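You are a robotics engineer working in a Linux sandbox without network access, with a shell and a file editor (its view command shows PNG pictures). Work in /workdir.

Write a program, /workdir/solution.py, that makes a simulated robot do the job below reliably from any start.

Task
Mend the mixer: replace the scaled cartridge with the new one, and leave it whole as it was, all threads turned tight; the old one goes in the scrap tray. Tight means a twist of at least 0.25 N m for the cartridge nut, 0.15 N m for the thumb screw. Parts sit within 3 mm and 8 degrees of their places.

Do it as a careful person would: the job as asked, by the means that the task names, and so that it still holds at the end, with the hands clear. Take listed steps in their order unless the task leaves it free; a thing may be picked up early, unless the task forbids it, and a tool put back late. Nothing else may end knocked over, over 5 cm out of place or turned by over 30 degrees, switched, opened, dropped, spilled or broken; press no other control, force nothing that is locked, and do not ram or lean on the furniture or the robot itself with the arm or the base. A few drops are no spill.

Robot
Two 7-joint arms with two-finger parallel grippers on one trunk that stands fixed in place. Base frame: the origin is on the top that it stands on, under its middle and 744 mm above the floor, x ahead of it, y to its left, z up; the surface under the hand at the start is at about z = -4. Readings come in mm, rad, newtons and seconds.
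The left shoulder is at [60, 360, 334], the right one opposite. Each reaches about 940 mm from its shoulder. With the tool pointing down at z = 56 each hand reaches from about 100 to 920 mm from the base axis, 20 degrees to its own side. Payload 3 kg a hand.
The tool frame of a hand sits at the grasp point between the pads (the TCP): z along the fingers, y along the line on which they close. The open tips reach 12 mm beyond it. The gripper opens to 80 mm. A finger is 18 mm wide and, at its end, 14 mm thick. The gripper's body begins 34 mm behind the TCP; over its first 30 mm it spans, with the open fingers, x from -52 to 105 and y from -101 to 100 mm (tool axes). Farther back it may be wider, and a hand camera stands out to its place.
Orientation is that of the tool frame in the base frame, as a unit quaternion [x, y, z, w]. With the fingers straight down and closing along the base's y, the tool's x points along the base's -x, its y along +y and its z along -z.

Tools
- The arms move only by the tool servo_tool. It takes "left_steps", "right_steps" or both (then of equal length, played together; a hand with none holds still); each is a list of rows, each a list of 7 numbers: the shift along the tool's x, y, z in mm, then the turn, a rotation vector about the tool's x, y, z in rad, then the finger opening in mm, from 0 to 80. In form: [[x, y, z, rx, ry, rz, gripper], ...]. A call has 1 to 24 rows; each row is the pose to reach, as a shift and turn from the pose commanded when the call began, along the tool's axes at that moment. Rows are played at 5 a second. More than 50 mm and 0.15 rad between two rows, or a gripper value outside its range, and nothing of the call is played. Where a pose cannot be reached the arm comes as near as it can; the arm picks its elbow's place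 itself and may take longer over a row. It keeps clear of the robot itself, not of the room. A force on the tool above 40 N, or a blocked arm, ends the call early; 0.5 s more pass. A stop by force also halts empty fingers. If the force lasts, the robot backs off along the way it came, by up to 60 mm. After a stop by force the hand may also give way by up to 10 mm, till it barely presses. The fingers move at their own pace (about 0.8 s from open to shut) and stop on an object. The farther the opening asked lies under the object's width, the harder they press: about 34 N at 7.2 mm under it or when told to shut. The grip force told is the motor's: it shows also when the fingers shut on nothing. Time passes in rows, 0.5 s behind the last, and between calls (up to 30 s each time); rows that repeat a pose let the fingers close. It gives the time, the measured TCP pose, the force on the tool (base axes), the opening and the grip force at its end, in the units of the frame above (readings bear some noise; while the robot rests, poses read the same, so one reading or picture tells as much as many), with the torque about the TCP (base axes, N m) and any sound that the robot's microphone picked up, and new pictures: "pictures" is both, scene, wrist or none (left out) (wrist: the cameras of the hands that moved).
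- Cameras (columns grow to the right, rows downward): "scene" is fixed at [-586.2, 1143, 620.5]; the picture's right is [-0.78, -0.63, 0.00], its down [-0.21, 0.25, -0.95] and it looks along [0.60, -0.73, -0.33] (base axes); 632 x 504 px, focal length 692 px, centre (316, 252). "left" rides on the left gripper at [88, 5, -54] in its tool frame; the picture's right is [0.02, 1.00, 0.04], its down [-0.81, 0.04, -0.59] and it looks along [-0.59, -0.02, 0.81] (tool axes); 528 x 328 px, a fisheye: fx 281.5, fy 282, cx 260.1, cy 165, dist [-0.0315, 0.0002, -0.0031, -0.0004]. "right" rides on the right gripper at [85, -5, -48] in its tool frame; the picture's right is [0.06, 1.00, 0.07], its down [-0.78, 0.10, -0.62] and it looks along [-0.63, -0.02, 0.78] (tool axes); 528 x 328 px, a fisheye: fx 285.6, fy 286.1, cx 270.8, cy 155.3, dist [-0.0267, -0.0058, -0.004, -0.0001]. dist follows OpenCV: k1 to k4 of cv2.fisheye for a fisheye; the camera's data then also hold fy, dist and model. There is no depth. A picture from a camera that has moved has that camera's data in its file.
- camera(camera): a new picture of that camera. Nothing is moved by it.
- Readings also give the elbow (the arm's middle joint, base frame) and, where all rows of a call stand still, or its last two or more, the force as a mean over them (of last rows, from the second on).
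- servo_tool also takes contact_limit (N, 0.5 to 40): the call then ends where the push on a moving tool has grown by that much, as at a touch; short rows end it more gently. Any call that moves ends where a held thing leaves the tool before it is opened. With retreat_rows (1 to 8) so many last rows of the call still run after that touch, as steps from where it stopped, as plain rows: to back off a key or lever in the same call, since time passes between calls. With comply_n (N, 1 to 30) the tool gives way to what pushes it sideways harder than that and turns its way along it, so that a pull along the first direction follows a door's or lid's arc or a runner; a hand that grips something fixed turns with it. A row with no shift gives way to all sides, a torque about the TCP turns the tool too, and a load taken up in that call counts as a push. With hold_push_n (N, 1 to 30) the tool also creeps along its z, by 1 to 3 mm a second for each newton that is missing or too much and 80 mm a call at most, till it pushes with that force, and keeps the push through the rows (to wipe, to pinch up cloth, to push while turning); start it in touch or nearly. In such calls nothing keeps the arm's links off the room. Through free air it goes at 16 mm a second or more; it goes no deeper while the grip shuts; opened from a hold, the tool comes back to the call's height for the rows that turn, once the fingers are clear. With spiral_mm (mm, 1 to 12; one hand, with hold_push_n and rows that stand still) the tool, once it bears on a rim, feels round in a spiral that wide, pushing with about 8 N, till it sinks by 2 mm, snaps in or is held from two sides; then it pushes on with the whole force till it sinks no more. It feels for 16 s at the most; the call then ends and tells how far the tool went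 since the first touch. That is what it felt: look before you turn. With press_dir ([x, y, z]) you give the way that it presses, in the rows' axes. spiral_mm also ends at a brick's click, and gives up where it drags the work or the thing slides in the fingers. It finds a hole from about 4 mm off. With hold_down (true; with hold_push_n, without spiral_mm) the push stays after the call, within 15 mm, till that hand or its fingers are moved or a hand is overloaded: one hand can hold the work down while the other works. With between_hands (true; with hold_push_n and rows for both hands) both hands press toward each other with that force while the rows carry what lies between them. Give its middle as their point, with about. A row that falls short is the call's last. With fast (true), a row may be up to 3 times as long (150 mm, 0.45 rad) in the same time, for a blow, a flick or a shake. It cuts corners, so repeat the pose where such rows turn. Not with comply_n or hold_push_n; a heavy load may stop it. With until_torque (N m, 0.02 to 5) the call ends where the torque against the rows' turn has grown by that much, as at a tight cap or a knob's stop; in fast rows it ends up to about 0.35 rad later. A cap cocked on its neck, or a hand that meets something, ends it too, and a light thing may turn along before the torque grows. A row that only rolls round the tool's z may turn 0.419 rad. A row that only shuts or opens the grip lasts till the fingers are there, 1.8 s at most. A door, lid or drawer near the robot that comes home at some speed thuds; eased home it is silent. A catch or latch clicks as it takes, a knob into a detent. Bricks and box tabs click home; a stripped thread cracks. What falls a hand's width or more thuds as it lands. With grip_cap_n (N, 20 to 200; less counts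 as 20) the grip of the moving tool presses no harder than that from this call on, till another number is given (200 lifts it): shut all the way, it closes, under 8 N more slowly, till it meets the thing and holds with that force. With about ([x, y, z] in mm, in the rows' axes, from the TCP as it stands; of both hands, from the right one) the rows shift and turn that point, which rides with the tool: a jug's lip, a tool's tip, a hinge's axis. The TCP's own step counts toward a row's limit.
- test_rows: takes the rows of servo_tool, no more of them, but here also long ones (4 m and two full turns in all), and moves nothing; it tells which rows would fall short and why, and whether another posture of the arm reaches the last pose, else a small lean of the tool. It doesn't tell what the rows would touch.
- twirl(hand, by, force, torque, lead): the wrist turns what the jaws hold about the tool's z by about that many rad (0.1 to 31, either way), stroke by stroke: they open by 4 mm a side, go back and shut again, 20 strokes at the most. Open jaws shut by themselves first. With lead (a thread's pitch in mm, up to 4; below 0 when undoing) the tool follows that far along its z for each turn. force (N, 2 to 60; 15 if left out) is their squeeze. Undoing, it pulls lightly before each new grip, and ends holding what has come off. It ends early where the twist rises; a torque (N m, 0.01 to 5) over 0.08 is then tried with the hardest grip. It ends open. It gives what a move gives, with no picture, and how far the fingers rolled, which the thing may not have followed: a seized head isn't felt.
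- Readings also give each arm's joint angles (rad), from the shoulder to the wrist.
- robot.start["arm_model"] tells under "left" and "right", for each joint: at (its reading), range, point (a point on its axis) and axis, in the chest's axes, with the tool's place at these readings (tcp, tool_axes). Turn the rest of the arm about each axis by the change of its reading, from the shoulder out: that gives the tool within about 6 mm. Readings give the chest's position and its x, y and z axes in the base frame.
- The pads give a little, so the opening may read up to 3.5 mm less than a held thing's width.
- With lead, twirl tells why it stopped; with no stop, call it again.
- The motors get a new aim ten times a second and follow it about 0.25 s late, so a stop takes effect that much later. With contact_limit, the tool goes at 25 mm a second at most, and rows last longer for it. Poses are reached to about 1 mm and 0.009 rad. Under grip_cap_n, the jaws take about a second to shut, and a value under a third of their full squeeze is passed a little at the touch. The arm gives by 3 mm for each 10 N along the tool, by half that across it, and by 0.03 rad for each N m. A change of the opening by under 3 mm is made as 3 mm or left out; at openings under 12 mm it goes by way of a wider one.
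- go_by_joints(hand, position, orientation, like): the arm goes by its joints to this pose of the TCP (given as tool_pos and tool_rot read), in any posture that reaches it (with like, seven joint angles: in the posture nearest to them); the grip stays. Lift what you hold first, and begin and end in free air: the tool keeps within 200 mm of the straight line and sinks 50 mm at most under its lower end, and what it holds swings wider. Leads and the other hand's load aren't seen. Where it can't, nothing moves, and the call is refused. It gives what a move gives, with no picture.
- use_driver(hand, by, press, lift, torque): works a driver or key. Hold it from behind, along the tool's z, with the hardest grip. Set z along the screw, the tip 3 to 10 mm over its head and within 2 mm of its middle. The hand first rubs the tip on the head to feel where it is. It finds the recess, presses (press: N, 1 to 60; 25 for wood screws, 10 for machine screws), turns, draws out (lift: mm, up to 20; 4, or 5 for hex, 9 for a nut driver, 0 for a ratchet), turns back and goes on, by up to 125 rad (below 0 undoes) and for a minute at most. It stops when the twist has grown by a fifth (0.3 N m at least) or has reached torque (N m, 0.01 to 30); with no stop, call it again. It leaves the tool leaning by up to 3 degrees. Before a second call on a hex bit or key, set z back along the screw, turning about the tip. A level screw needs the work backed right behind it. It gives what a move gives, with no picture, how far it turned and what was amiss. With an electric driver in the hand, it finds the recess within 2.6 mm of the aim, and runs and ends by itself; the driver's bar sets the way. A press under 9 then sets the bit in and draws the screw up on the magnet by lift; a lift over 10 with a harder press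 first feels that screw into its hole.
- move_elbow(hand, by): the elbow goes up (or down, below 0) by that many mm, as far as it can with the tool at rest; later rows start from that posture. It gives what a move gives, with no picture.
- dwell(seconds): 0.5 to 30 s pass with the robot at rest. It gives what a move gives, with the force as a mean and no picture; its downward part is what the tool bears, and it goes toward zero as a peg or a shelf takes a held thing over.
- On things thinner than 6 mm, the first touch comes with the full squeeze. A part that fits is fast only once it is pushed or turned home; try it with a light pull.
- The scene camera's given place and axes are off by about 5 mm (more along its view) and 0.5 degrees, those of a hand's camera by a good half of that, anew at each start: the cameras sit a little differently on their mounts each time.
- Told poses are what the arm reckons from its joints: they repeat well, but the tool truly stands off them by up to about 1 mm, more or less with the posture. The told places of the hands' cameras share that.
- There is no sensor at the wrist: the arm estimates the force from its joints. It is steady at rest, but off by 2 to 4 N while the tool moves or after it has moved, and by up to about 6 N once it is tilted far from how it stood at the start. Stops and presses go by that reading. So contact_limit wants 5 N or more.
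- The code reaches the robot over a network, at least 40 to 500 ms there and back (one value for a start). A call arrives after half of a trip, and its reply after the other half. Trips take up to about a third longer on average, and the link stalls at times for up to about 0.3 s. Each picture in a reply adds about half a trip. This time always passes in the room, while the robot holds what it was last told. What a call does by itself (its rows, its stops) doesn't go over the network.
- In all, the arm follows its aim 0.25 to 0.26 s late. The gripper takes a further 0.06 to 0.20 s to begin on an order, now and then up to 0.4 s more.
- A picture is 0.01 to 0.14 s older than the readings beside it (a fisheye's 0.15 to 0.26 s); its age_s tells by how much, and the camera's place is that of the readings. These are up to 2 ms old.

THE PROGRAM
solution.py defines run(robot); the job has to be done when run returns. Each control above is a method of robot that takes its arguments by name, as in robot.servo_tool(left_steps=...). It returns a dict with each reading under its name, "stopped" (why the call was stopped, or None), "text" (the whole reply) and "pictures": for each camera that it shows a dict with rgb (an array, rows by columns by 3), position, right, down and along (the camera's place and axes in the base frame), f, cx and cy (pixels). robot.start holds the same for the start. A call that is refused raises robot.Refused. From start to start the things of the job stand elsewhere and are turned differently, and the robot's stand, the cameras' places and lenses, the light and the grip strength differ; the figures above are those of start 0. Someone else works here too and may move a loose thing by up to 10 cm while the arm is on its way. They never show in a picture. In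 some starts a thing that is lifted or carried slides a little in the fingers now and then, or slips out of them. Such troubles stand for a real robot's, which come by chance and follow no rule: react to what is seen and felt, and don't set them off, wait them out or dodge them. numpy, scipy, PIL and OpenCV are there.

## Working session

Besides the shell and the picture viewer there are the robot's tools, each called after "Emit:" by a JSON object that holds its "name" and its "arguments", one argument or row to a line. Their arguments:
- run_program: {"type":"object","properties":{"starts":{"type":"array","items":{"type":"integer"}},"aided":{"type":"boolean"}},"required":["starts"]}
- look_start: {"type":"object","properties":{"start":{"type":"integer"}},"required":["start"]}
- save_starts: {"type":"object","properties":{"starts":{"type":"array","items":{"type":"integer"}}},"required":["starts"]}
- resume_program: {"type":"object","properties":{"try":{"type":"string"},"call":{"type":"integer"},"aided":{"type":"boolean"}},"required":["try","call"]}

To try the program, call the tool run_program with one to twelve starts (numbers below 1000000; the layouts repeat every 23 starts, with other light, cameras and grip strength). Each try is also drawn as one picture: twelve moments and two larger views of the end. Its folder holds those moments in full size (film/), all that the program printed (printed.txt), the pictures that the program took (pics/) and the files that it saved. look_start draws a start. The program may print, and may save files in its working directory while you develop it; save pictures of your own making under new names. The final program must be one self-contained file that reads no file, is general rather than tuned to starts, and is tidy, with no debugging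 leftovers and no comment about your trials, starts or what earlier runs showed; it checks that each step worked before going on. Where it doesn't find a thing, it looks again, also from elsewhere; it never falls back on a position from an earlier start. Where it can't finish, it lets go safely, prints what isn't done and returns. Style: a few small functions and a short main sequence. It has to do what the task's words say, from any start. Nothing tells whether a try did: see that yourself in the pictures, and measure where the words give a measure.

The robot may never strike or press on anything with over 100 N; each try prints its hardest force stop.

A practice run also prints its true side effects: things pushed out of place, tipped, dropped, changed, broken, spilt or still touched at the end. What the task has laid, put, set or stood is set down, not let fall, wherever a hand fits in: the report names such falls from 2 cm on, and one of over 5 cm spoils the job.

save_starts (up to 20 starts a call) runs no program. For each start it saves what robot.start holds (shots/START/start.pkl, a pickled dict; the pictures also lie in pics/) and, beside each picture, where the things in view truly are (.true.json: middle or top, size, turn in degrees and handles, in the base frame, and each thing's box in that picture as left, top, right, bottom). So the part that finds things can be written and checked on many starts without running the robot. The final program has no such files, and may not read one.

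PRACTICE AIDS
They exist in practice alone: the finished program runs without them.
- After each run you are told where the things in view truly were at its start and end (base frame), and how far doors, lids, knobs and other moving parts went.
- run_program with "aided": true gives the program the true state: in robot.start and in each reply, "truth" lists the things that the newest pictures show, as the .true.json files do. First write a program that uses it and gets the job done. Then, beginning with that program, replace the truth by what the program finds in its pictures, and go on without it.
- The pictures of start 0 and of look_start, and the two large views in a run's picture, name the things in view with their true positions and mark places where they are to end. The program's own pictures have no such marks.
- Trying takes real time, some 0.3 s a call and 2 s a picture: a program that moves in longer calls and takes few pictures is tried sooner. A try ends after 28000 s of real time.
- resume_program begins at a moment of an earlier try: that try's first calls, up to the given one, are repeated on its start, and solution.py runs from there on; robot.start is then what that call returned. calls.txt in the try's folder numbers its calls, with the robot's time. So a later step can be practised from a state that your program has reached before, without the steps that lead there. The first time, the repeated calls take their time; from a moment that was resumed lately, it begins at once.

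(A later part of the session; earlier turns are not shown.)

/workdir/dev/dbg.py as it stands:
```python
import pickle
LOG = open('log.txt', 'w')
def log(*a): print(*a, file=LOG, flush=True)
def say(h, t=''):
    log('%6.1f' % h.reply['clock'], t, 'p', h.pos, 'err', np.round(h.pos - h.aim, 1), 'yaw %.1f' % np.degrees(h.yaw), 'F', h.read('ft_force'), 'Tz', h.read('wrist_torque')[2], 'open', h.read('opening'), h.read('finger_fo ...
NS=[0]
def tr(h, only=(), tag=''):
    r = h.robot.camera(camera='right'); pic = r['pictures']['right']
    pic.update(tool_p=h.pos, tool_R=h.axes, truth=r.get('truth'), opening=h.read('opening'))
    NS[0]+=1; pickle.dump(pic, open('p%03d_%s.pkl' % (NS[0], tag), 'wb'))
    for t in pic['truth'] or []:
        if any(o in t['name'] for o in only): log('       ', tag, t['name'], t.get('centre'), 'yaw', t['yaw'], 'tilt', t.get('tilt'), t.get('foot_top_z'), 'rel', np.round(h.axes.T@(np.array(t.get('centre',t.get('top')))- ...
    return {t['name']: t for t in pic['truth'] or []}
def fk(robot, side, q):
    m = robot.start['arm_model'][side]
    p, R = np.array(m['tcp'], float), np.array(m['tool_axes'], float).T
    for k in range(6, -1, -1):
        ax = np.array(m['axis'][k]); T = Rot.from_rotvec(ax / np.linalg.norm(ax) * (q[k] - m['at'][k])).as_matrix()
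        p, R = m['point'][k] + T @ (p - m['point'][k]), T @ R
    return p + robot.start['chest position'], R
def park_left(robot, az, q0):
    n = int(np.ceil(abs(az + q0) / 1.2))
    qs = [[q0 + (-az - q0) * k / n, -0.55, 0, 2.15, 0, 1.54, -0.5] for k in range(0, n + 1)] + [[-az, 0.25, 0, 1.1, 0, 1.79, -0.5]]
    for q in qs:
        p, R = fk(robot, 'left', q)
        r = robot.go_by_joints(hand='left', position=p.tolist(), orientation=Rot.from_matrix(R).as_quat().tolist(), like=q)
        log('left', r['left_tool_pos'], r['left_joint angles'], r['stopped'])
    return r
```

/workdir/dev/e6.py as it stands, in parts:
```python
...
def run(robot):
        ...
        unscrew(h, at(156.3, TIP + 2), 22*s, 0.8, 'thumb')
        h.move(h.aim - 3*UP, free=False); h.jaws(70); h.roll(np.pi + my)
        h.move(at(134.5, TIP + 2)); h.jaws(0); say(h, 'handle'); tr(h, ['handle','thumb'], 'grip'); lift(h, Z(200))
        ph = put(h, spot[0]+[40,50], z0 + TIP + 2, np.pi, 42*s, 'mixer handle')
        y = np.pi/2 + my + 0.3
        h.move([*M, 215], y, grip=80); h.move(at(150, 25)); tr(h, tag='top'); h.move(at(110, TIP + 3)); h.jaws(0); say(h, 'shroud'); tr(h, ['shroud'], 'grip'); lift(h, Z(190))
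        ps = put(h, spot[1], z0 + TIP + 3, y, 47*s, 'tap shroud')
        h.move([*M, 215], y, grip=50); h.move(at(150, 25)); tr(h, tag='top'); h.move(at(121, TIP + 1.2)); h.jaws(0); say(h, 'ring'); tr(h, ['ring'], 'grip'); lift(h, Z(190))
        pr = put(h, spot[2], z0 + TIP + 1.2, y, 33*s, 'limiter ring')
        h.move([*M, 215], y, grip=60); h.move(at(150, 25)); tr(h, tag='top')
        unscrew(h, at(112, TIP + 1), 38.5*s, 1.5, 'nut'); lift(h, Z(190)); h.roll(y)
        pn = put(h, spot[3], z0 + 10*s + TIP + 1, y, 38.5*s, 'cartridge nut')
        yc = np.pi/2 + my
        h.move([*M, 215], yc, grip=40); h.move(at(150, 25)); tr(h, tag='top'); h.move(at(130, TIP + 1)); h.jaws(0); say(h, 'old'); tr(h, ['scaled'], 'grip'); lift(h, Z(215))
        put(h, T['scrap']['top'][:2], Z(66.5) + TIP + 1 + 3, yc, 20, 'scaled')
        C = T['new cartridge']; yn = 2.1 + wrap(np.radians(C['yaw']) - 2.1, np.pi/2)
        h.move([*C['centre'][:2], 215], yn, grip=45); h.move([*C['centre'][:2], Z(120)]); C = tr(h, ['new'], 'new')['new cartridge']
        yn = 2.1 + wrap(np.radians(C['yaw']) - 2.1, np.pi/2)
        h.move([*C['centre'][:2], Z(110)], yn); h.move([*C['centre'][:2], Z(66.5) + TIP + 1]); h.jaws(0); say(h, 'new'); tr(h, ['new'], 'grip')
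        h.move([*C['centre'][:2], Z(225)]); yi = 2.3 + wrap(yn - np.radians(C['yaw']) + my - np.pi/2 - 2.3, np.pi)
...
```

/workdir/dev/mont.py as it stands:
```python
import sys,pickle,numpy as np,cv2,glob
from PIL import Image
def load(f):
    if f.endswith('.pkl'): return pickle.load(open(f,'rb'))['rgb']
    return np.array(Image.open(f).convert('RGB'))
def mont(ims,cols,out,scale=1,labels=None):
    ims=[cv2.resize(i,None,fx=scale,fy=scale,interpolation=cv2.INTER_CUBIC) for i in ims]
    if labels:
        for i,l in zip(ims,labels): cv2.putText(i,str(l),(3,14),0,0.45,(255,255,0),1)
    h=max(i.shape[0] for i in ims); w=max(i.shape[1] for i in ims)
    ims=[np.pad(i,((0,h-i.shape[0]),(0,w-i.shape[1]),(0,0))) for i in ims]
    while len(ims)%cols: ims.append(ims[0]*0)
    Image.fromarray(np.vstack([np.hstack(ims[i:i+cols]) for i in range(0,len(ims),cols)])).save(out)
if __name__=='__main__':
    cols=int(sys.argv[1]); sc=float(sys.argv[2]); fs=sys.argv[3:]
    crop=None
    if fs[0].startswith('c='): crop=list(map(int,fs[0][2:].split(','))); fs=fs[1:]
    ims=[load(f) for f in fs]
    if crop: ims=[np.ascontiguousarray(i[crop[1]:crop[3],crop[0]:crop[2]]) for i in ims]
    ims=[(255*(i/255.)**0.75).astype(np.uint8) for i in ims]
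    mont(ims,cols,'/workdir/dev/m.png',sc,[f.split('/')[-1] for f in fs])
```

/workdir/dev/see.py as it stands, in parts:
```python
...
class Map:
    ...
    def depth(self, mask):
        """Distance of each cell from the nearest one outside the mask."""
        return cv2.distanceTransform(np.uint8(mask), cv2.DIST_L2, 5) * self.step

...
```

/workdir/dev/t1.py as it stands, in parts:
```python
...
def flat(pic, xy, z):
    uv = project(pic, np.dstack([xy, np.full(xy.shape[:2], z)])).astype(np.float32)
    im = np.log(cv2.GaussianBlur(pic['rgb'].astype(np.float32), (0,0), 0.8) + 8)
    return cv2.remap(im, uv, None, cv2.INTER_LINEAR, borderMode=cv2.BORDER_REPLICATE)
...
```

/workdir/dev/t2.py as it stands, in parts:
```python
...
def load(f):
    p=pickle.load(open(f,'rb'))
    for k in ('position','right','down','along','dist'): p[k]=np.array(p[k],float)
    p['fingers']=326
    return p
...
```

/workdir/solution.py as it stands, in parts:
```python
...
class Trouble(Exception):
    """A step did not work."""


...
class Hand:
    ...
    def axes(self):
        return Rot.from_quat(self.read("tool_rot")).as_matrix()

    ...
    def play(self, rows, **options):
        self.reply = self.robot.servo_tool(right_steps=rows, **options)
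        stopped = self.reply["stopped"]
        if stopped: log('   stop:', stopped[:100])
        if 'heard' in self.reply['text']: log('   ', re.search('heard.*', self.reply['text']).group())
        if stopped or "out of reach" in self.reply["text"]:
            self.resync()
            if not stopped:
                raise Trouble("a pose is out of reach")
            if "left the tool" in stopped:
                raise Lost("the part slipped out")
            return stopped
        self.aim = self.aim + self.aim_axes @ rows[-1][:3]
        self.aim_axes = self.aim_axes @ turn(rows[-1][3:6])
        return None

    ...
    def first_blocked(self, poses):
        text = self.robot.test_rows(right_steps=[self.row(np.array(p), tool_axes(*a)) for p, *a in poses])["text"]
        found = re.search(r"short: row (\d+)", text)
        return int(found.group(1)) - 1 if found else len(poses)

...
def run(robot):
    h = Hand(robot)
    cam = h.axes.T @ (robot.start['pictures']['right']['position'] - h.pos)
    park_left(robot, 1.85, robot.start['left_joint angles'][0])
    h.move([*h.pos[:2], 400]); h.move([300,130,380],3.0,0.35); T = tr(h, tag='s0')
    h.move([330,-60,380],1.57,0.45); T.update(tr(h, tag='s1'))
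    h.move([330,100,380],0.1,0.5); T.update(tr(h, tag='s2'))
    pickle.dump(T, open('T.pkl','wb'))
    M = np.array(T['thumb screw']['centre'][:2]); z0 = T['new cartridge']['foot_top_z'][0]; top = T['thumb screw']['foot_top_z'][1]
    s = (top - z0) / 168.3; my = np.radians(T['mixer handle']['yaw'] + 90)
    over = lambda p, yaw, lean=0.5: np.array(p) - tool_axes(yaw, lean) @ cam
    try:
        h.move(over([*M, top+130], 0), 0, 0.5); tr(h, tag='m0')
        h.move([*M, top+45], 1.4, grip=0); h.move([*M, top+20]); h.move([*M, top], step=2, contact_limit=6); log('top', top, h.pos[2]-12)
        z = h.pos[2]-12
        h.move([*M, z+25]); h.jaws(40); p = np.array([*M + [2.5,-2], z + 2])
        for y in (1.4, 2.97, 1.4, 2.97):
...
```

View /workdir/dev/m.png

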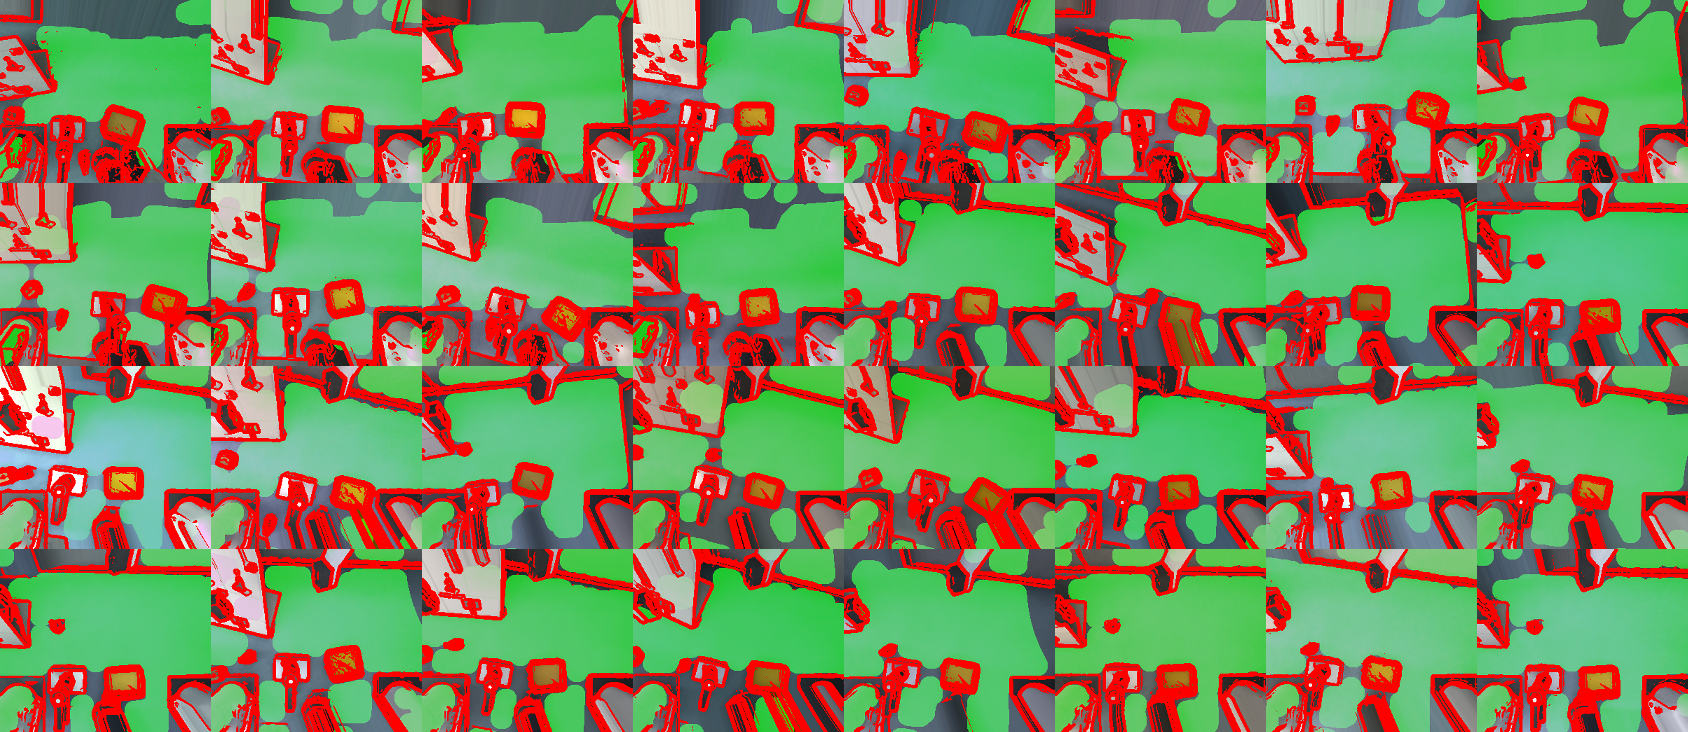

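```bash
cd /workdir && cat > dev/main.py <<'E'
"""Mend the mixer: strip it, scrap the scaled cartridge, fit the new one and build it up again.

The right hand does the work. A pose is (x, y, z, yaw, lean): the yaw is about the vertical, the
lean about the line on which the fingers close. Lengths are in mm.
"""
import re
from dataclasses import dataclass

import cv2
import numpy as np
from scipy import ndimage, signal
from scipy.spatial.transform import Rotation

TIP = 12.0                          # from the TCP to the fingertips
TRAVEL = 235.0                      # a height at which the hand and its load clear the work
HUB = np.array([300.0, 20.0])       # a place before the robot where the hand can turn freely
RIGHT_BASE, LEFT_BASE = np.array([60.0, -360.0]), np.array([60.0, 360.0])
YAWS = np.arange(-0.8, 4.5, 0.2)    # what the wrist can turn through
WORK_YAW = 2.1                      # keeps the hand's body and camera off the left arm
LOOK_LEAN = 0.5                     # brings what is under the camera into its view
SURVEY = [((200, 170, 470), 0.0), ((200, -30, 470), 0.0), ((420, -100, 470), np.pi)]
BODY = np.array([(x, y, z) for z in (-34, -100) for x in np.linspace(-52, 105, 9)
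                 for y in np.linspace(-101, 101, 11) if x < 50 or abs(y) < 45])

LIGHT, RED, YELLOW, BLUE = (1 / 3, 1 / 3, 1 / 3), (1, -1, 0), (0.5, 0.5, -1), (-1, 0, 1)


@dataclass(frozen=True)
class Part:
    """A part at the mixer's nominal size; heights are over the table, with the part fitted."""
    name: str
    foot: float
    top: float
    tips: float         # how far down the fingertips reach to grip it
    width: float        # between the fingers
    core: float         # opening at which the fingertips bear on its top
    tint: tuple         # the colour in which it stands out
    on: tuple           # radii at which it shows that colour from above
    off: tuple          # radii at which it does not
    pitch: float = 0.0
    tight: float = 0.0


SCREW = Part("thumb screw", 141.5, 168.3, 158.3, 21, 0, LIGHT, (0, 4, 7), (15,), 0.8, 0.15)
HANDLE = Part("handle", 134.5, 154.5, 136.5, 41, 28, LIGHT, (0, 4, 8), (16,))
SHROUD = Part("shroud", 110, 134.3, 113, 46.5, 24, LIGHT, (14,), (8,))
RING = Part("limiter ring", 121, 130, 122.2, 32, 22, RED, (14,), (5, 22))
NUT = Part("cartridge nut", 102, 121, 113, 37, 28, YELLOW, (15,), (3, 25), 1.5, 0.25)
OLD = Part("scaled cartridge", 63.5, 149.5, 131, 9, 0, RED, (10.5,), (22,))
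NEW = Part("new cartridge", 63.5, 149.5, 131, 9, 0, BLUE, (10.5,), (3.5, 22))
NECK_TIPS, NECK_WIDTH = 110.0, 22.5
RIM, SPOUT_TOP, SPOUT_LENGTH, THREAD_TURNS = 110.0, 85.0, 130.0, 3.6


class Trouble(Exception):
    """A step did not work."""


def wrap(angle, period=2 * np.pi):
    return (angle + period / 2) % period - period / 2


def heading(angle):
    return np.array([np.cos(angle), np.sin(angle)])


def turn(vector):
    return Rotation.from_rotvec(vector).as_matrix()


def tool_axes(yaw, lean=0.0):
    return turn([0, 0, yaw]) @ np.diag([-1.0, 1.0, -1.0]) @ turn([0, lean, 0])


def raised(pose, by):
    return pose + np.array([0, 0, by, 0, 0])


def backed(pose):
    """The pose drawn back along the fingers to the travel height."""
    along = tool_axes(*pose[3:])[:, 2]
    return pose + np.array([*along * max(TRAVEL - pose[2], 0) / along[2], 0, 0])


class Hand:
    """Moves the right hand and keeps track of the pose that it was last told."""

    def __init__(self, robot):
        self.robot, self.reply = robot, robot.start
        self.grip = min(80.0, float(self.read("opening")))
        self.resync()

    def read(self, name):
        return np.array(self.reply["right_" + name], float)

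    @property
    def pos(self):
        return self.read("tool_pos")

    @property
    def axes(self):
        return Rotation.from_quat(self.read("tool_rot")).as_matrix()

    def resync(self):
        self.aim, self.aim_axes = self.pos, self.axes
        near = 1.0 - self.read("joint angles")[6]
        yaw = near + wrap(np.arctan2(-self.axes[0, 1], self.axes[1, 1]) - near)
        along = tool_axes(yaw).T @ self.axes[:, 2]
        self.pose = np.array([*self.pos, yaw, np.arctan2(along[0], along[2])])

    def path(self, route, step=45.0):
        poses = [self.pose]
        for goal in route:
            gap = goal - poses[-1]
            count = int(max(np.linalg.norm(gap[:3]) / step, np.linalg.norm(gap[3:]) / 0.125)) + 1
            poses += list(np.linspace(poses[-1], goal, count + 1))
        return poses[2:]

    def rows(self, poses):
        rows = [np.zeros(7)]
        for pose in poses:
            spin = Rotation.from_matrix(self.aim_axes.T @ tool_axes(*pose[3:])).as_rotvec()
            if np.linalg.norm(spin - rows[-1][3:6]) > np.pi:
                spin *= 1 - 2 * np.pi / np.linalg.norm(spin)
            rows.append([*self.aim_axes.T @ (pose[:3] - self.aim), *spin, self.grip])
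        return np.array(rows[1:]).tolist()

    def play(self, rows, **limits):
        """Play rows; tell whether one of the limits stopped them."""
        self.reply = self.robot.servo_tool(right_steps=rows, **limits)
        why = self.reply["stopped"] or ("a pose is out of reach" if "out of reach" in self.reply["text"] else "")
        if why:
            self.resync()
            if "asked" not in why:
                raise Trouble(why)
        else:
            self.aim = self.aim + self.aim_axes @ rows[-1][:3]
            self.aim_axes = self.aim_axes @ turn(rows[-1][3:6])
        return bool(why)

    def move(self, *route, step=45.0, **limits):
        """Go through the poses; after a move in free air, the measured pose trims the aim."""
        poses = self.path(route, step)
        while poses:
            now, poses = poses[:24], poses[24:]
            if self.play(self.rows(now), **limits):
                return True
            self.pose = now[-1]
        if step > 10:
            slant = Rotation.from_matrix(self.axes @ self.aim_axes.T).as_rotvec()
            self.aim, self.aim_axes = self.aim + 0.3 * (self.pos - self.aim), turn(0.3 * slant) @ self.aim_axes
        return False

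    def rise(self, by):
        self.move(raised(self.pose, by), step=8)

    def lower(self, pose, force=8.0):
        """Come down on a pose until something bears the hand; tell how far over the pose that is."""
        if self.pose[2] > pose[2] + 15:
            self.move(raised(pose, 12), step=5, contact_limit=force)
        for _ in range(3):
            before = self.pos[2]
            self.move(raised(pose, -4 - 0.4 * force), step=2, contact_limit=force)
            if self.pos[2] < pose[2] + 1.5 or self.pos[2] > before - 1:
                break
        return self.pos[2] - pose[2]

    def roll(self, yaw, pace=0.41, **limits):
        by = self.pose[3] - yaw
        count = min(int(abs(by) / pace) + 1, 24)
        if not self.play([[0, 0, 0, 0, 0, by * (k + 1) / count, self.grip] for k in range(count)], **limits):
            self.pose = np.array([*self.pose[:3], yaw, self.pose[4]])

    def jaws(self, opening):
        self.grip = min(float(opening), 80.0)
        self.play([[0, 0, 0, 0, 0, 0, self.grip]] * 2)
        return float(self.read("opening"))

    def reachable(self, poses):
        """How many of the poses the arm reaches one after the other."""
        short = re.search(r"short: row (\d+)", self.robot.test_rows(right_steps=self.rows(poses))["text"])
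        return int(short.group(1)) - 1 if short else len(poses)

    def roll_range(self, position):
        ends = []
        for way in (-1, 1):
            yaws = WORK_YAW + way * np.linspace(0, 2.2, 16)
            ends.append(yaws[max(self.reachable([np.array([*position, yaw, 0]) for yaw in yaws]) - 2, 0)])
        return ends

    def approach(self, poses, over=0.0):
        """Travel to a point over the first pose that is within reach with some to spare; give that pose."""
        start = backed(self.pose)
        for pose in np.array(poses, float):
            end = backed(raised(pose, over))
            spare = [pose + [0, 0, -6, side, 0] for side in (-0.06, 0.06)]
            for detour in ([], [np.array([*HUB, max(p[2], TRAVEL), *p[3:]]) for p in (start, end)]):
                route = [start, *detour, end, raised(pose, over)]
                path = self.path(route)
                trial = path[::-(len(path) // 22 + 1)][::-1] + spare
                if self.reachable(trial) == len(trial):
                    self.move(*route[:-1])
                    self.move(route[-1])
                    return pose
        raise Trouble("no way to reach it")


def project(picture, points):
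    """Fisheye pixels of points in the base frame."""
    ray = (points - picture["position"]) @ np.array([picture[k] for k in ("right", "down", "along")]).T
    aside = np.linalg.norm(ray[..., :2], axis=-1, keepdims=True) + 1e-9
    angle = np.arctan2(aside, ray[..., 2:])
    angle = angle * np.polyval([*picture["dist"][::-1], 1.0], angle ** 2)
    return ray[..., :2] / aside * angle * [picture["f"], picture["fy"]] + [picture["cx"], picture["cy"]]


def sample(picture, xy, z):
    """Log colours on a grid of places at height z, and where the picture shows them."""
    pixels = project(picture, np.insert(xy, 2, z, -1)).astype(np.float32)
    colour = cv2.remap(picture["log"], pixels, None, cv2.INTER_LINEAR, borderMode=cv2.BORDER_REPLICATE)
    return colour, np.all((pixels > [30, 1]) & (pixels < picture["limits"]), -1)


class Map:
    """A picture laid out on a level square; rows run along x, columns along y."""

    def __init__(self, picture, centre, z, half, step):
        ticks = np.arange(-round(half / step), round(half / step) + 1) * float(step)
        self.step = step
        self.xy = np.stack(np.meshgrid(centre[0] + ticks, centre[1] + ticks, indexing="ij"), -1)
        self.colour, self.shown = sample(picture, self.xy, z)

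    def away(self, place):
        return np.linalg.norm(self.xy - place, axis=-1)

    def circles(self, radii):
        n = int(max(radii) / self.step) + 1
        radius = np.hypot(*np.mgrid[-n:n + 1, -n:n + 1])
        return np.uint8(np.any([abs(radius - r / self.step) <= 0.5 for r in radii], 0))

    def slopes(self, blur):
        smooth = cv2.GaussianBlur(self.colour, (0, 0), blur / self.step)
        return np.dstack(np.gradient(smooth, self.step, axis=(0, 1)))

    def depth(self, mask):
        """Distance of each cell from the nearest one outside the mask."""
        return ndimage.distance_transform_edt(mask) * self.step

    def peak(self, score):
        best = np.argmax(score)
        return float(score.flat[best]), self.xy.reshape(-1, 2)[best]


def round_match(picture, part, z, scale):
    """The place that looks most like the part's top, and by what contrast it does."""
    reach = picture["position"][2] - z
    view = Map(picture, picture["position"], z, reach, 1.0 if reach < 250 else 1.5)
    tint = view.colour @ np.float32(part.tint)
    contrast = (cv2.erode(tint, view.circles(np.multiply(part.on, scale)))
                - cv2.dilate(tint, view.circles(np.multiply(part.off, scale))))
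    return view.peak(contrast * (view.depth(view.shown) > max(part.on)))


def middle(picture, place, z, radius):
    """The point near a place about which the edges within the radius are symmetric."""
    view = Map(picture, place, z, radius + 2, 0.25)
    edges = view.slopes(0.5) * np.clip(radius + 1 - view.away(place), 0, 1)[..., None]
    mirrored = -signal.fftconvolve(edges, edges, mode="same", axes=(0, 1)).sum(-1)
    return (place + view.peak(mirrored * (view.away(place) < 8))[1]) / 2


def bar_angle(picture, place, z, length, half_width):
    """The direction of a bar that runs through a place, from its two mirrored edges."""
    along, across = np.meshgrid(np.linspace(*length, 20), np.linspace(*half_width, 12), indexing="ij")

    def edge(angle, side):
        xy = place + along[..., None] * heading(angle) + side * across[..., None] * heading(angle + np.pi / 2)
        colour, shown = sample(picture, xy, z)
        return (np.diff(colour, axis=1) * shown[:, 1:, None]).mean(0)

    return max(np.radians(np.arange(0, 360, 0.5)), key=lambda a: (edge(a, 1) * edge(a, -1)).sum())


class Bench:
    """Looks for things and keeps what is known of the table."""

    def __init__(self, hand):
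        self.hand = hand
        self.mount = hand.axes.T @ (hand.reply["pictures"]["right"]["position"] - hand.pos)
        self.mount_error = np.zeros(3)
        self.table, self.scale = -4.0, 1.0
        self.axis = self.lever = self.tray = self.floor = None
        self.places = {}

    def level(self, height):
        return self.table + height * self.scale

    def picture(self):
        hand = self.hand
        picture = dict(hand.robot.camera(camera="right")["pictures"]["right"])
        picture["position"] = picture["position"] + hand.axes @ self.mount_error
        picture["log"] = np.log(cv2.GaussianBlur(np.float32(picture["rgb"]), (0, 0), 0.8) + 8)
        fingertips = project(picture, hand.pos + hand.axes @ [12, 0, TIP])[1]
        picture["limits"] = picture["rgb"].shape[1] - 30, fingertips
        return picture

    def look(self, point, yaw=None):
        """A picture with the camera at a point, or as little over it as will do."""
        poses = [[*np.add(point, [0, 0, up]) - tool_axes(y, LOOK_LEAN) @ self.mount, y, LOOK_LEAN]
                 for up in (0, 60, 120) for y in (YAWS[::2] if yaw is None else [yaw])]
        self.hand.approach(self.ranked(poses) if yaw is None else poses)
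        self.hand.jaws(80)
        return self.picture()

    def survey(self):
        """Map the bare table, and find the tray and roughly the mixer and the new cartridge."""
        pictures = [self.look(*view) for view in SURVEY[::-1]]
        views = [Map(picture, HUB, self.table, 500, 4) for picture in pictures]
        self.floor = floor = views[0]
        clear = np.max([v.depth(v.shown & (abs(v.slopes(3)).max(-1) < 0.012)) for v in views], 0)
        patches = ndimage.label(clear > 40)[0]
        self.bare = floor.depth(patches != np.bincount(patches[patches > 0]).argmax()) < 45
        self.colour = np.median(floor.colour[self.bare & floor.shown], 0)
        self.tray = max((self.tray_match(p) for p in pictures), key=lambda m: m[0])[1]
        self.axis, self.places[NEW] = (
            max((round_match(p, part, self.level(top), 1.0) for p in pictures), key=lambda m: m[0])[1]
            for part, top in ((SCREW, SCREW.top), (NEW, 40)))

    def tray_match(self, picture):
        view = Map(picture, HUB, self.table + 15, 450, 3)
        yellow = ndimage.binary_fill_holes(view.shown & ((view.colour - self.colour) @ YELLOW > 0.5))
        return view.peak(cv2.GaussianBlur(view.depth(yellow), (0, 0), 3))

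    def find_tray(self):
        for view in [((*self.tray, 400), None), *SURVEY]:
            size, place = self.tray_match(self.look(*view))
            if size > 36:
                self.tray = place
                return place
        raise Trouble("the scrap tray is not in sight")

    def find(self, part, place, z):
        """The middle of a part's top at height z, sought near a place and then all over; with the picture."""
        wider = [((*place, 380), None), *SURVEY]
        for _ in range(8):
            picture = self.look((*place, z + 140))
            contrast, seen = round_match(picture, part, z, self.scale)
            if contrast > 0.12 and np.linalg.norm(seen - place) < 8:
                return middle(picture, seen, z, self.scale * max(part.width / 2 + 3, 17)), picture
            while contrast <= 0.12 and wider:
                contrast, seen = round_match(self.look(*wider.pop(0)), part, z, self.scale)
            if contrast <= 0.12:
                break
            place = seen
        raise Trouble(f"the {part.name} is not in sight")

    def lever_angle(self, picture, hub, z):
        return bar_angle(picture, hub, z, np.array([27, 65]) * self.scale, np.array([6, 13]) * self.scale)

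    def obstacles(self):
        """Known things as upright drums: place, radius, top."""
        stripped = OLD in self.places and len(self.places) >= 5
        things = [(self.axis, 26, RIM if stripped else SCREW.top), (self.tray, 70, 32)]
        if self.lever is not None:
            things += [(self.axis + d * heading(self.lever), 18, SPOUT_TOP) for d in np.arange(40, SPOUT_LENGTH, 25)]
        things += [(place, 25, part.top - part.foot + 8) for part, place in self.places.items()]
        return [(place, radius, self.level(top)) for place, radius, top in things]

    def ranked(self, poses):
        """The poses at which the hand's body is clear of things, the roomiest first."""
        things, costs = self.obstacles(), []
        for pose in np.array(poses, float):
            axes = tool_axes(*pose[3:])
            body = pose[:3] + BODY @ axes.T
            gap = min(body[:, 2].min() - self.table,
                      *(np.maximum(np.linalg.norm(body[:, :2] - place, axis=1) - radius, body[:, 2] - top).min()
                        for place, radius, top in things))
            cells = np.int32((body[:, :2] - self.floor.xy[0, 0]) / self.floor.step).clip(0, len(self.bare) - 1)
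            clutter = np.mean(~self.bare[tuple(cells.T)] & (body[:, 2] < 300) & (body[:, 0] > self.axis[0] + 80))
            wrist = np.linalg.norm(pose[:2] - 250 * axes[:2, 2] - HUB)
            costs.append(4 / gap + 4 * clutter + abs(pose[4]) + (wrist + pose[2]) / 300 if gap > 3 else np.inf)
        return [poses[k] for k in np.argsort(costs) if costs[k] < np.inf]

    def free_place(self):
        """A place on the bare table with room for the hand, near the mixer."""
        floor = self.floor
        apart = np.min([floor.away(place) - radius for place, radius, _ in self.obstacles()]
                       + [floor.away(RIGHT_BASE) - 240, floor.away(self.tray) - 90, floor.away(self.axis) - 110], 0)
        room = np.minimum(floor.depth(self.bare | (floor.away(self.tray) < 130)), 140) + 2 * np.minimum(apart, 80)
        return floor.peak(room - 0.1 * floor.away(self.axis))[1]


class Job:
    """The steps of the repair."""

    def __init__(self, robot):
        self.hand = Hand(robot)
        self.bench = Bench(self.hand)

    def at_mixer(self, height, yaw=WORK_YAW, lean=0.0):
        """The pose on the mixer's axis with the fingertips at a nominal height."""
        return np.array([*self.bench.axis, self.bench.level(height) + TIP, yaw, lean])

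    def release(self, width):
        self.hand.jaws(width * self.bench.scale + 16)

    def shut_on(self, width):
        if abs(self.hand.jaws(0) - width * self.bench.scale) > 3:
            raise Trouble("the fingers did not find the part")

    def grasp(self, poses, width):
        """Grip at the first of the poses that can be reached; give that pose."""
        pose = self.hand.approach(poses, 50)
        self.release(width + 6)
        for _ in range(2):
            self.hand.move(pose, step=5, contact_limit=10)
            if self.hand.pos[2] < pose[2] + 2:
                self.shut_on(width)
                return pose
        raise Trouble("the fingers met something")

    def touch(self, pose, over):
        """The height of what lies under the shut fingertips, within some way of a pose."""
        self.hand.approach([pose], over)
        self.hand.jaws(0)
        self.hand.lower(raised(pose, -over))
        height = self.hand.pos[2] - TIP
        self.hand.rise(20)
        if height < pose[2] - TIP - over:
            raise Trouble("there is nothing to touch")
        return height

    def measure(self):
        """Find the mixer; feel the table, the mixer's size and its axis, and true the camera by that."""
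        hand, bench = self.hand, self.bench
        bench.survey()
        bench.table = self.touch(np.array([*bench.free_place(), bench.table + TIP, WORK_YAW, 0]), 20)
        bench.axis = bench.find(SCREW, bench.axis, bench.level(SCREW.top))[0]
        bench.scale = (self.touch(self.at_mixer(SCREW.top), 25) - bench.table) / SCREW.top
        seen, picture = bench.find(SCREW, bench.axis, bench.level(SCREW.top))
        bench.lever, look_axes = bench.lever_angle(picture, seen, bench.level(HANDLE.top)), hand.axes
        hand.approach([self.at_mixer(SCREW.tips)], 30)
        for side in (-1, 1, -1, 1):
            self.release(SCREW.width + 6)
            hand.roll(WORK_YAW + side * np.pi / 4)
            hand.move(self.at_mixer(SCREW.tips, hand.pose[3]))
            self.shut_on(SCREW.width)
            across = hand.axes[:2, 1]
            bench.axis = bench.axis + across * ((hand.pos[:2] - bench.axis) @ across)
        self.release(SCREW.width)
        bench.mount_error = bench.mount_error + look_axes.T @ [*bench.axis - seen, 0]

    def strokes(self, part, way):
        """Grip a threaded part anew for each stroke, out (way 1) or in (-1); give the yaw to turn to."""
        hand, turns = self.hand, 0.0
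        home = hand.approach([self.at_mixer(part.tips)], 50)
        begin, end = hand.roll_range(raised(home, -3)[:3])[::way]
        while turns < 2.5 * THREAD_TURNS and begin != end:
            out = min(turns, THREAD_TURNS) if way > 0 else max(THREAD_TURNS - turns, 0)
            self.release(part.width - 4)
            hand.move([*raised(home, out * part.pitch)[:3], hand.pose[3], 0], step=20)
            hand.roll(begin)
            self.shut_on(part.width)
            yield end
            turns += abs(hand.pose[3] - begin) / (2 * np.pi) + 0.02
        raise Trouble("the thread does not come to its end")

    def unscrew(self, part):
        """Turn a part out until it follows a light pull, and leave it standing on its thread."""
        hand = self.hand
        for yaw in self.strokes(part, 1):
            hand.roll(yaw)
            before = hand.pos[2]
            hand.rise(4)
            free = hand.pos[2] > before + 2
            hand.rise(-4)
            if free:
                self.release(part.width)
                return hand.roll(WORK_YAW)

    def tighten(self, part):
        """Turn a part in until the twist that the fingers hold against it shows that it is tight."""
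        hand, firm = self.hand, 0
        for yaw in self.strokes(part, -1):
            hand.rise(-2)
            hand.roll(yaw + 0.25, pace=0.2, until_torque=part.tight + 0.12)
            hand.roll(hand.pose[3] - 0.15, pace=0.03)
            twist = hand.read("wrist_torque")[2]
            self.release(part.width - 4)
            firm += twist - hand.read("wrist_torque")[2] > 1.15 * part.tight
            if firm == 2:
                break
        hand.roll(WORK_YAW)
        if abs(self.feel(part)) > 2:
            raise Trouble("it is tight short of its place")

    def feel(self, part, force=8.0):
        """Press on the part's place with the fingertips; tell how far too high it stands."""
        pose = self.hand.approach([self.at_mixer(part.top)], 40)
        self.hand.jaws(part.core * self.bench.scale)
        high = self.hand.lower(pose, force)
        self.hand.move(raised(pose, 40))
        return high

    def set_down(self, part, poses, width):
        """Stand the held part at the best of the poses."""
        pose = self.hand.approach(self.bench.ranked(poses), 50)
        if not -5 < self.hand.lower(pose) < 18:
            raise Trouble("it does not come to rest where it should")
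        self.bench.places[part] = pose[:2]
        self.release(width)
        self.hand.rise(50)

    def park(self, part, tips, width, yaws=YAWS):
        place, z = self.bench.free_place(), self.bench.level(tips - part.foot) + TIP
        near = [yaw for yaw in yaws if abs(yaw - self.hand.pose[3]) < 1.7]
        self.set_down(part, [[*place, z, yaw, self.hand.pose[4]] for yaw in near], width)

    def mixer_yaw(self, part):
        """The yaw at which a part is held on the mixer: on the stem's flats, or beside the lever."""
        return {HANDLE: self.bench.lever - 0.35, NEW: self.bench.lever - np.pi / 2}.get(part, WORK_YAW)

    def take_off(self, part):
        """Lift a part off the mixer and stand it on the table."""
        self.grasp([raised(self.at_mixer(part.tips, self.mixer_yaw(part)), THREAD_TURNS * part.pitch)], part.width)
        self.hand.rise(65)
        self.park(part, part.tips, part.width, [self.mixer_yaw(part)] if part is HANDLE else YAWS)

    def scrap(self, part):
        """Draw the old cartridge and stand it in the tray, leaning the hand if the tray asks for it."""
        hand, bench = self.hand, self.bench
        tray, z = bench.find_tray(), bench.level(part.tips - part.foot + 4) + TIP
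        lean = np.clip((np.linalg.norm(tray - RIGHT_BASE) - 300) / 80, -0.65, 0)
        yaw, width = (bench.lever, 14) if lean else (bench.lever - np.pi / 2, part.width)
        self.grasp([self.at_mixer(part.tips, yaw, lean)], width)
        hand.rise(80)
        self.set_down(part, [[*tray, z, yaw, lean] for yaw in YAWS], width)

    def fetch(self, part):
        """Find a part on the table and lift it, held upright the way it goes on the mixer."""
        hand, bench = self.hand, self.bench
        for _ in range(3):
            top = bench.level(part.top - part.foot)
            place, picture = bench.find(part, bench.places[part], top)
            bench.places[part], yaws = place, YAWS[abs(YAWS - WORK_YAW) < 1]
            if part is HANDLE:
                yaws = [1.8 + wrap(bench.lever_angle(picture, place, top) - 0.35 - 1.8)]
            if part is NEW:
                flats = bar_angle(picture, place, top, (-5, 5), np.array([3.3, 6.3]) * bench.scale)
                yaws = wrap(flats, np.pi) + np.array([0, np.pi])
            z = bench.level(part.tips - part.foot) + TIP
            poses = bench.ranked([[*place, z, yaw, 0] for yaw in yaws])
            try:
                hand.approach(poses, 50)
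            except Trouble:
                z = bench.level(NECK_TIPS - part.foot) + TIP
                self.grasp(bench.ranked([[*place, z, yaw, lean] for yaw in YAWS for lean in (0, -0.35, 0.45, -0.6, -0.85)]), NECK_WIDTH)
                hand.rise(50)
                self.park(part, NECK_TIPS, NECK_WIDTH)
                continue
            self.grasp(poses, part.width)
            return hand.rise(50)

    def refit(self, part):
        """Bring a part to the mixer, lower it to its place and press it home."""
        hand = self.hand
        self.fetch(part)
        loose = THREAD_TURNS * part.pitch
        pose = hand.approach([raised(self.at_mixer(part.tips, self.mixer_yaw(part)), loose)], 65)
        if hand.lower(pose, 10) > 10:
            hand.play([[0, 0, 0, 0, 0, 0, 0]] * 2, hold_push_n=10, spiral_mm=4)
            hand.resync()
            if hand.lower(np.array([*hand.pose[:2], *pose[2:]]), 10) > 10:
                raise Trouble("it does not go on")
        self.release(part.width)
        del self.bench.places[part]
        if abs(self.feel(part, 30 if part is SHROUD else 8) - loose) > 3.5:
            raise Trouble("it is not in its place")


def park_left_arm(robot):
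    """Fold the left arm, swing it out to its side and stretch it there, which frees the room over the mixer."""
    start = -robot.start["left_joint angles"][0]
    stops = [(a, 380, 511, -0.55, 2.15, 1.54) for a in np.linspace(start, 1.85, int(abs(1.85 - start) / 1.2) + 2)]
    for angle, reach, z, shoulder, elbow, wrist in [*stops, (1.85, 603, 577, 0.25, 1.1, 1.79)]:
        robot.go_by_joints(hand="left", position=[*(LEFT_BASE + reach * heading(angle)).tolist(), z],
                           orientation=Rotation.from_matrix(tool_axes(angle - 0.58)).as_quat().tolist(),
                           like=[-float(angle), shoulder, 0, elbow, 0, wrist, -0.5])


def run(robot):
    park_left_arm(robot)
    job = Job(robot)
    job.measure()
    steps = [(job.unscrew, SCREW), (job.take_off, HANDLE), (job.take_off, SHROUD), (job.take_off, RING),
             (job.unscrew, NUT), (job.take_off, NUT), (job.scrap, OLD),
             (job.refit, NEW), (job.refit, NUT), (job.tighten, NUT),
             (job.refit, RING), (job.refit, SHROUD), (job.refit, HANDLE), (job.tighten, SCREW)]
    for step, part in steps:
        step(part)
    job.hand.approach([[*HUB, 330, WORK_YAW, 0]])
E
cat > dev/wrap.py <<'E'


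# ---------------- development wrapper ----------------
import pickle, traceback
LOG = open('log.txt', 'w'); ST = dict(depth=0, clock=0, n=0, truth={}, tests=0, tag='')
def log(*a): print('%5.0f' % ST['clock'], ' ' * ST['depth'], *a, file=LOG, flush=True)
def fmt(v):
    if isinstance(v, Part): return v.name
    if isinstance(v, dict): return '{}'
    if isinstance(v, (float, np.floating)): return '%.2f' % v
    if isinstance(v, np.ndarray) and v.ndim == 1 and len(v) < 8: return '[' + ' '.join('%.1f' % x if abs(x) > 7 else '%.2f' % x for x in v) + ']'
    if isinstance(v, (list, tuple, np.ndarray)): return '(' + ', '.join(fmt(x) for x in v) + ')' if len(v) < 6 and not (len(v) > 1 and isinstance(v[0], list)) else '<%d>' % len(v)
    return str(v)[:60]
class Spy:
    def __init__(s, r): s.r, s.start, s.Refused = r, r.start, r.Refused
    def __getattr__(s, name):
        def call(**k):
            r = getattr(s.r, name)(**k); ST['clock'] = r.get('clock', ST['clock'])
            if name == 'test_rows': ST['tests'] += 1; ST['last_test'] = r['text']; return r
            extra = [l[:150] for l in r['text'].split('\n') if not l.startswith(('left', 'right', 'chest', 'clock', 'head ', 'stops so', 'hardest', 'stopped', 'picture')) and l.strip()]
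            if r['stopped'] and 'asked' not in r['stopped']: log('STOP', r['stopped'][:120])
            if extra and name != 'camera': log('NOTE', extra)
            if 'right_wrist_torque' in r: ST['tz'] = (ST.get('tz', (0, 0))[1], r['right_wrist_torque'][2])
            if name == 'camera':
                pic = dict(r['pictures']['right']); pic['truth'] = r.get('truth'); ST['n'] += 1
                ST['truth'] = {t['name']: t for t in pic['truth'] or []}
                pic.update(tool_p=ST['hand'].pos, tool_R=ST['hand'].axes)
                pickle.dump(pic, open('p%03d_%s.pkl' % (ST['n'], ST['tag']), 'wb'))
            return r
        return call
def true(part):
    return next((t for n, t in ST['truth'].items() if part.name in n), None)
def tell(job, part, what):
    if not ST['aided']: return
    ST['tag'] = what; job.hand.robot.camera(camera='right'); t = true(part); h = job.hand
    if t: log('TRUE', what, part.name, t['centre'], 'yaw', t['yaw'], 'tilt', t['tilt'], t['foot_top_z'], 'rel', fmt(h.axes.T @ (t['centre'] - h.pos)), 'p%d' % ST['n'])
def spy(owner, name, after=None, quiet=False):
    f = owner[name] if isinstance(owner, dict) else getattr(owner, name, None)
    if f is None: return
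    def g(*a, **k):
        args = ', '.join(fmt(x) for x in a if not isinstance(x, (Hand, Bench, Job)))
        part = next((x for x in a if isinstance(x, Part)), None)
        if part: ST['part'] = part; ST['tag'] = part.name.split()[-1] if 'cartridge' != part.name.split()[-1] else part.name.split()[0]
        if not quiet: log(name, args)
        ST['depth'] += 1; n = ST['tests']
        try: out = f(*a, **k)
        except Trouble as e:
            if not getattr(e, 'told', 0): log('TROUBLE in', name, e, fmt(ST['hand'].pose), 'open', ST['hand'].read('opening')); e.told = 1
            raise
        finally: ST['depth'] -= 1
        if out is not None and (name != 'approach' or ST['tests'] - n > 1): log(name if quiet else ' ', '->', fmt(out), 'tests %d' % (ST['tests'] - n) if name == 'approach' else 'p%d' % ST['n'] if 'match' in name else '')
        if after: after(out, *a)
        return out
    if isinstance(owner, dict): owner[name] = g
    else: setattr(owner, name, g)
def after_find(out, bench, part, *a):
    t = true(SCREW if part is HANDLE else part)
    if t: log('  TRUE', t['centre'], 'yaw', (true(part) or t)['yaw'], 'tilt', t['tilt'], 'err', fmt(out[0] - t['centre'][:2]))
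def after_measure(out, job, *a):
    b = job.bench; log('MEASURED', fmt(b.axis), 'table %.1f scale %.3f lever %.1f' % (b.table, b.scale, np.degrees(b.lever) - 270), 'mount', fmt(b.mount_error), 'tray', fmt(b.tray))
def after_release(out, job, *a):
    if ST.get('part') in (SCREW, NUT) and ST.get('step') == 'tighten' and ST.get('was_shut'): log('twist %.2f yaw %.2f z %.1f' % (ST['tz'][0] - ST['tz'][1], job.hand.pose[3], job.hand.pos[2]))
    ST['was_shut'] = False
def after_shut(out, job, *a): ST['was_shut'] = True
for n in ('unscrew', 'take_off', 'scrap', 'refit', 'tighten'):
    def mark(f, n=n):
        def g(*a): ST['step'] = n; return f(*a)
        g.__name__ = n; return g
    setattr(Job, n, mark(getattr(Job, n))); spy(Job, n, lambda out, job, part: tell(job, part, 'done')); getattr(Job, n).__name__ = n
spy(Job, 'measure', after_measure); spy(Job, 'fetch'); spy(Job, 'feel', quiet=True); spy(Job, 'touch', quiet=True)
spy(Job, 'grasp', lambda out, job, *a: tell(job, ST['part'], 'held'), quiet=True)
spy(Job, 'release', after_release, quiet=True); spy(Job, 'shut_on', after_shut, quiet=True)
spy(Bench, 'find', after_find); spy(Bench, 'find_tray', quiet=True); spy(Hand, 'lower', quiet=True); spy(Hand, 'approach', quiet=True)
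for n in ('round_match', 'bar_angle'): spy(globals(), n, quiet=True)
_init, _run = Job.__init__, run
def init(self, robot): _init(self, robot); ST['hand'], ST['job'] = self.hand, self
Job.__init__ = init
def run(robot):
    ST['aided'] = 'truth' in robot.start
    try: _run(Spy(robot)); log('END')
    except Exception as e:
        log('FAILED', repr(e), '' if isinstance(e, Trouble) else traceback.format_exc(), ST.get('last_test', '')[:200])
        try:
            job = ST['job']; ST['tag'] = 'lost'
            for v in SURVEY:
                job.bench.look(*v)
                for n, t in ST['truth'].items():
                    if t.get('tilt'): log('TRUE', n, t['centre'], t['yaw'], t['tilt'], t['foot_top_z'])
        except Exception as e: log('no look', repr(e))
    print('\n' * 1500)
E
cat dev/main.py dev/wrap.py > solution.py; python3 -c "import ast;ast.parse(open('solution.py').read())"
python3 - <<'E'
import pickle,numpy as np,sys
from scipy.spatial.transform import Rotation as Rot
exec(open('dev/dbg.py').read().replace("open('log.txt', 'w')","None"))
class R: pass
r=R(); r.start=pickle.load(open('shots/3/start.pkl','rb'))
for q in ([-1,-0.55,0,2.15,0,1.54,-0.5],[-1.85,0.25,0,1.1,0,1.79,-0.5]):
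    p,A=fk(r,'left',q); print(p, np.hypot(*(p[:2]-[60,360])), np.arctan2(p[1]-360,p[0]-60), np.arctan2(-A[0,1],A[1,1])+q[0], A[:,2])
E
```

```text
[264.91832452 679.59315319 510.72927512] 379.6462870757479 1.0006429492300635 -0.49996231191833207 [ 7.96704765e-04  1.25249474e-03 -9.99998983e-01]
[-106.5184626   939.73685625  577.25336888] 603.1776030959563 1.8504977731966556 -0.4999115349970622 [-4.44119820e-04  1.41686848e-03 -9.99998983e-01]
```

```bash
cd /workdir && sed -i 's/angle - 0.58/angle - 0.5/' dev/main.py && cat > dev/off.py <<'E'
import sys,pickle,glob,time; sys.path.insert(0,'/workdir/dev')
from main import *
from mont import mont
np.set_printoptions(precision=2,suppress=True,linewidth=200)
def load(f):
    p=pickle.load(open(f,'rb'))
    p['log']=np.log(cv2.GaussianBlur(np.float32(p["rgb"]), (0, 0), 0.8) + 8)
    p['limits']=498, project(p, p['tool_p']+p['tool_R']@[12,0,TIP])[1]
    p['T']={t['name']:t for t in p.get('truth') or []}
    return p
E
cat > dev/t3.py <<'E'
from off import *
for d in sorted(glob.glob('runs/018_start*')):
    T=pickle.load(open(d+'/T.pkl','rb')); felt,top=pickle.load(open(d+'/felt.pkl','rb')); z0=T['new cartridge']['foot_top_z'][0]; s=(top-z0)/168.3
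    o=d[5:]
    for f in ('p001_s0','p003_s2'):
        p=load(d+'/%s.pkl'%f); t=time.time(); c,xy=round_match(p,SCREW,164,1); o+=' sv %.2f e%.0f'%(c,np.linalg.norm(xy-felt[:2]))
        c,xy=round_match(p,NEW,40,1); o+=' nw %.2f e%.0f'%(c,np.linalg.norm(xy-T['new cartridge']['centre'][:2]))
    o+=' %.2fs'%(time.time()-t)
    p=load(d+'/p004_m0.pkl'); c,xy=round_match(p,SCREW,top,s); m=middle(p,xy,top,17*s); a=np.degrees(bar_angle(p,m,top-14,(27*s,65*s),(6*s,13*s)))
    b=felt[:2]-m; o+=' | %.2f bias %s lever %.1f lim %.0f'%(c,b,a-270-T['tap shroud']['yaw'],p['limits'][1])
    err=p['tool_R'].T@[*b,0]
    try:
        p=load(d+'/p005_c0.pkl'); p['position']=p['position']+p['tool_R']@err; z=z0+86*s
        c,xy=round_match(p,NEW,z,s); m=middle(p,xy,z,17*s); a=np.degrees(bar_angle(p,m,z,(-5,5),(3.3*s,6.3*s)))
        o+=' | %.2f err %s yaw %.1f'%(c,m-T['new cartridge']['centre'][:2],wrap(a-T['new cartridge']['yaw'],180))
    except FileNotFoundError: pass
    print(o)
E
python3 dev/t3.py
```

```text
018_start115 sv 0.00 e335 nw -0.00 e395 sv 0.71 e1 nw -0.00 e465 0.06s | 0.58 bias [ 2.9  -2.51] lever 0.0 lim 259 | 0.31 err [-1.07 -0.29] yaw 0.5
018_start116 sv 0.02 e287 nw -0.00 e590 sv 0.74 e7 nw -0.00 e662 0.07s | 0.48 bias [-3.44 -0.77] lever 0.5 lim 213 | 0.33 err [-1.24 -0.53] yaw 0.0
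018_start119 sv 0.01 e81 nw -0.00 e679 sv 0.52 e6 nw -0.00 e756 0.07s | 0.73 bias [0.59 4.42] lever -0.5 lim 261 | 0.36 err [-0.15 -1.48] yaw 0.5
018_start121 sv 0.96 e3 nw -0.00 e703 sv 0.76 e0 nw -0.00 e780 0.07s | 0.62 bias [-1.59  0.96] lever 0.0 lim 262 | 0.27 err [-0.04 -0.16] yaw 0.5
018_start122 sv -0.00 e281 nw -0.00 e506 sv 0.87 e7 nw -0.00 e563 0.07s | 0.67 bias [-1.84  3.43] lever 0.5 lim 255
018_start124 sv 0.00 e359 nw -0.00 e563 sv 0.90 e4 nw -0.00 e626 0.06s | 0.53 bias [-1.03  1.68] lever -0.5 lim 255 | 0.38 err [-0.56  0.33] yaw -1.0
018_start125 sv 0.19 e4 nw -0.00 e521 sv 0.82 e5 nw -0.00 e592 0.06s | 0.67 bias [0.9  1.94] lever 0.0 lim 252 | 0.33 err [-0.37 -0.22] yaw 0.5
018_start126 sv -0.00 e373 nw -0.00 e687 sv 0.95 e5 nw -0.00 e768 0.06s | 0.61 bias [-0.46 -0.85] lever 0.0 lim 214 | 0.54 err [ 0.19 -0.  ] yaw 0.5
018_start128 sv 0.10 e6 nw -0.00 e511 sv 0.31 e6 nw -0.00 e593 0.06s | 0.60 bias [-0.09 -3.36] lever 1.0 lim 269 | 0.52 err [-1.19  1.19] yaw 0.0
018_start130 sv -0.00 e300 nw -0.00 e648 sv 0.95 e3 nw -0.00 e728 0.06s | 0.53 bias [-1.89  2.43] lever 0.5 lim 257 | 0.65 err [-1.12 -0.2 ] yaw 0.5
018_start131 sv 0.01 e102 nw -0.00 e481 sv 0.91 e0 nw -0.00 e546 0.07s | 0.49 bias [-0.2   0.75] lever -0.5 lim 248 | 0.23 err [-1.13 -0.5 ] yaw -0.5
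018_start136 sv -0.00 e325 nw -0.00 e539 sv 0.51 e5 nw -0.00 e625 0.07s | 0.50 bias [1.01 0.19] lever 0.0 lim 230 | 0.39 err [-0.91 -0.18] yaw -1.0
```

```bash
cd /workdir && python3 - <<'E'
s=open('dev/main.py').read()
a=s.index("        self.axis, self.places[NEW] = (")
b=s.index("    def tray_match")
s=s[:a]+'''        self.axis = max((round_match(p, SCREW, self.level(SCREW.top), 1.0) for p in pictures), key=lambda m: m[0])[1]
        self.places[NEW] = max((self.spot_match(p, NEW) for p in pictures), key=lambda m: m[0])[1]

    def spot_match(self, picture, part):
        """Roughly where a picture from afar shows the part's colour, leaving out the other known things."""
        view, eye = Map(picture, HUB, self.table + 15, 500, 4), picture["position"]
        tint = (view.colour - self.colour) @ np.float32(part.tint)
        if part.tint == LIGHT:
            tint = abs(tint - ndimage.median_filter(tint, 25)) * self.bare
        tint *= view.shown & (self.bare | (view.xy[..., 0] < self.axis[0] + 130) | (part is NEW))
        for place, radius, top in self.obstacles(part) if part is not NEW else []:
            for z in np.linspace(0, top, 6):
                tint[view.away(place + (place - eye[:2]) * (z - 15) / (eye[2] - z)) < 1.3 * radius] = 0
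        return view.peak(cv2.GaussianBlur(tint, (0, 0), 2))

'''+s[b:]
s=s.replace("contrast, seen = round_match(self.look(*wider.pop(0)), part, z, self.scale)","contrast, seen = self.spot_match(self.look(*wider.pop(0)), part)")
s=s.replace("def obstacles(self):","def obstacles(self, but=None):").replace("for part, place in self.places.items()]","for part, place in self.places.items() if part is not but]")
open('dev/main.py','w').write(s)
s=open('dev/wrap.py').read()
s=s.replace("spy(Bench, 'find_tray', quiet=True);","spy(Bench, 'find_tray', quiet=True); spy(Bench, 'spot_match', quiet=True);")
open('dev/wrap.py','w').write(s)
E
cat dev/main.py dev/wrap.py > solution.py
```

```text
(no output)
```

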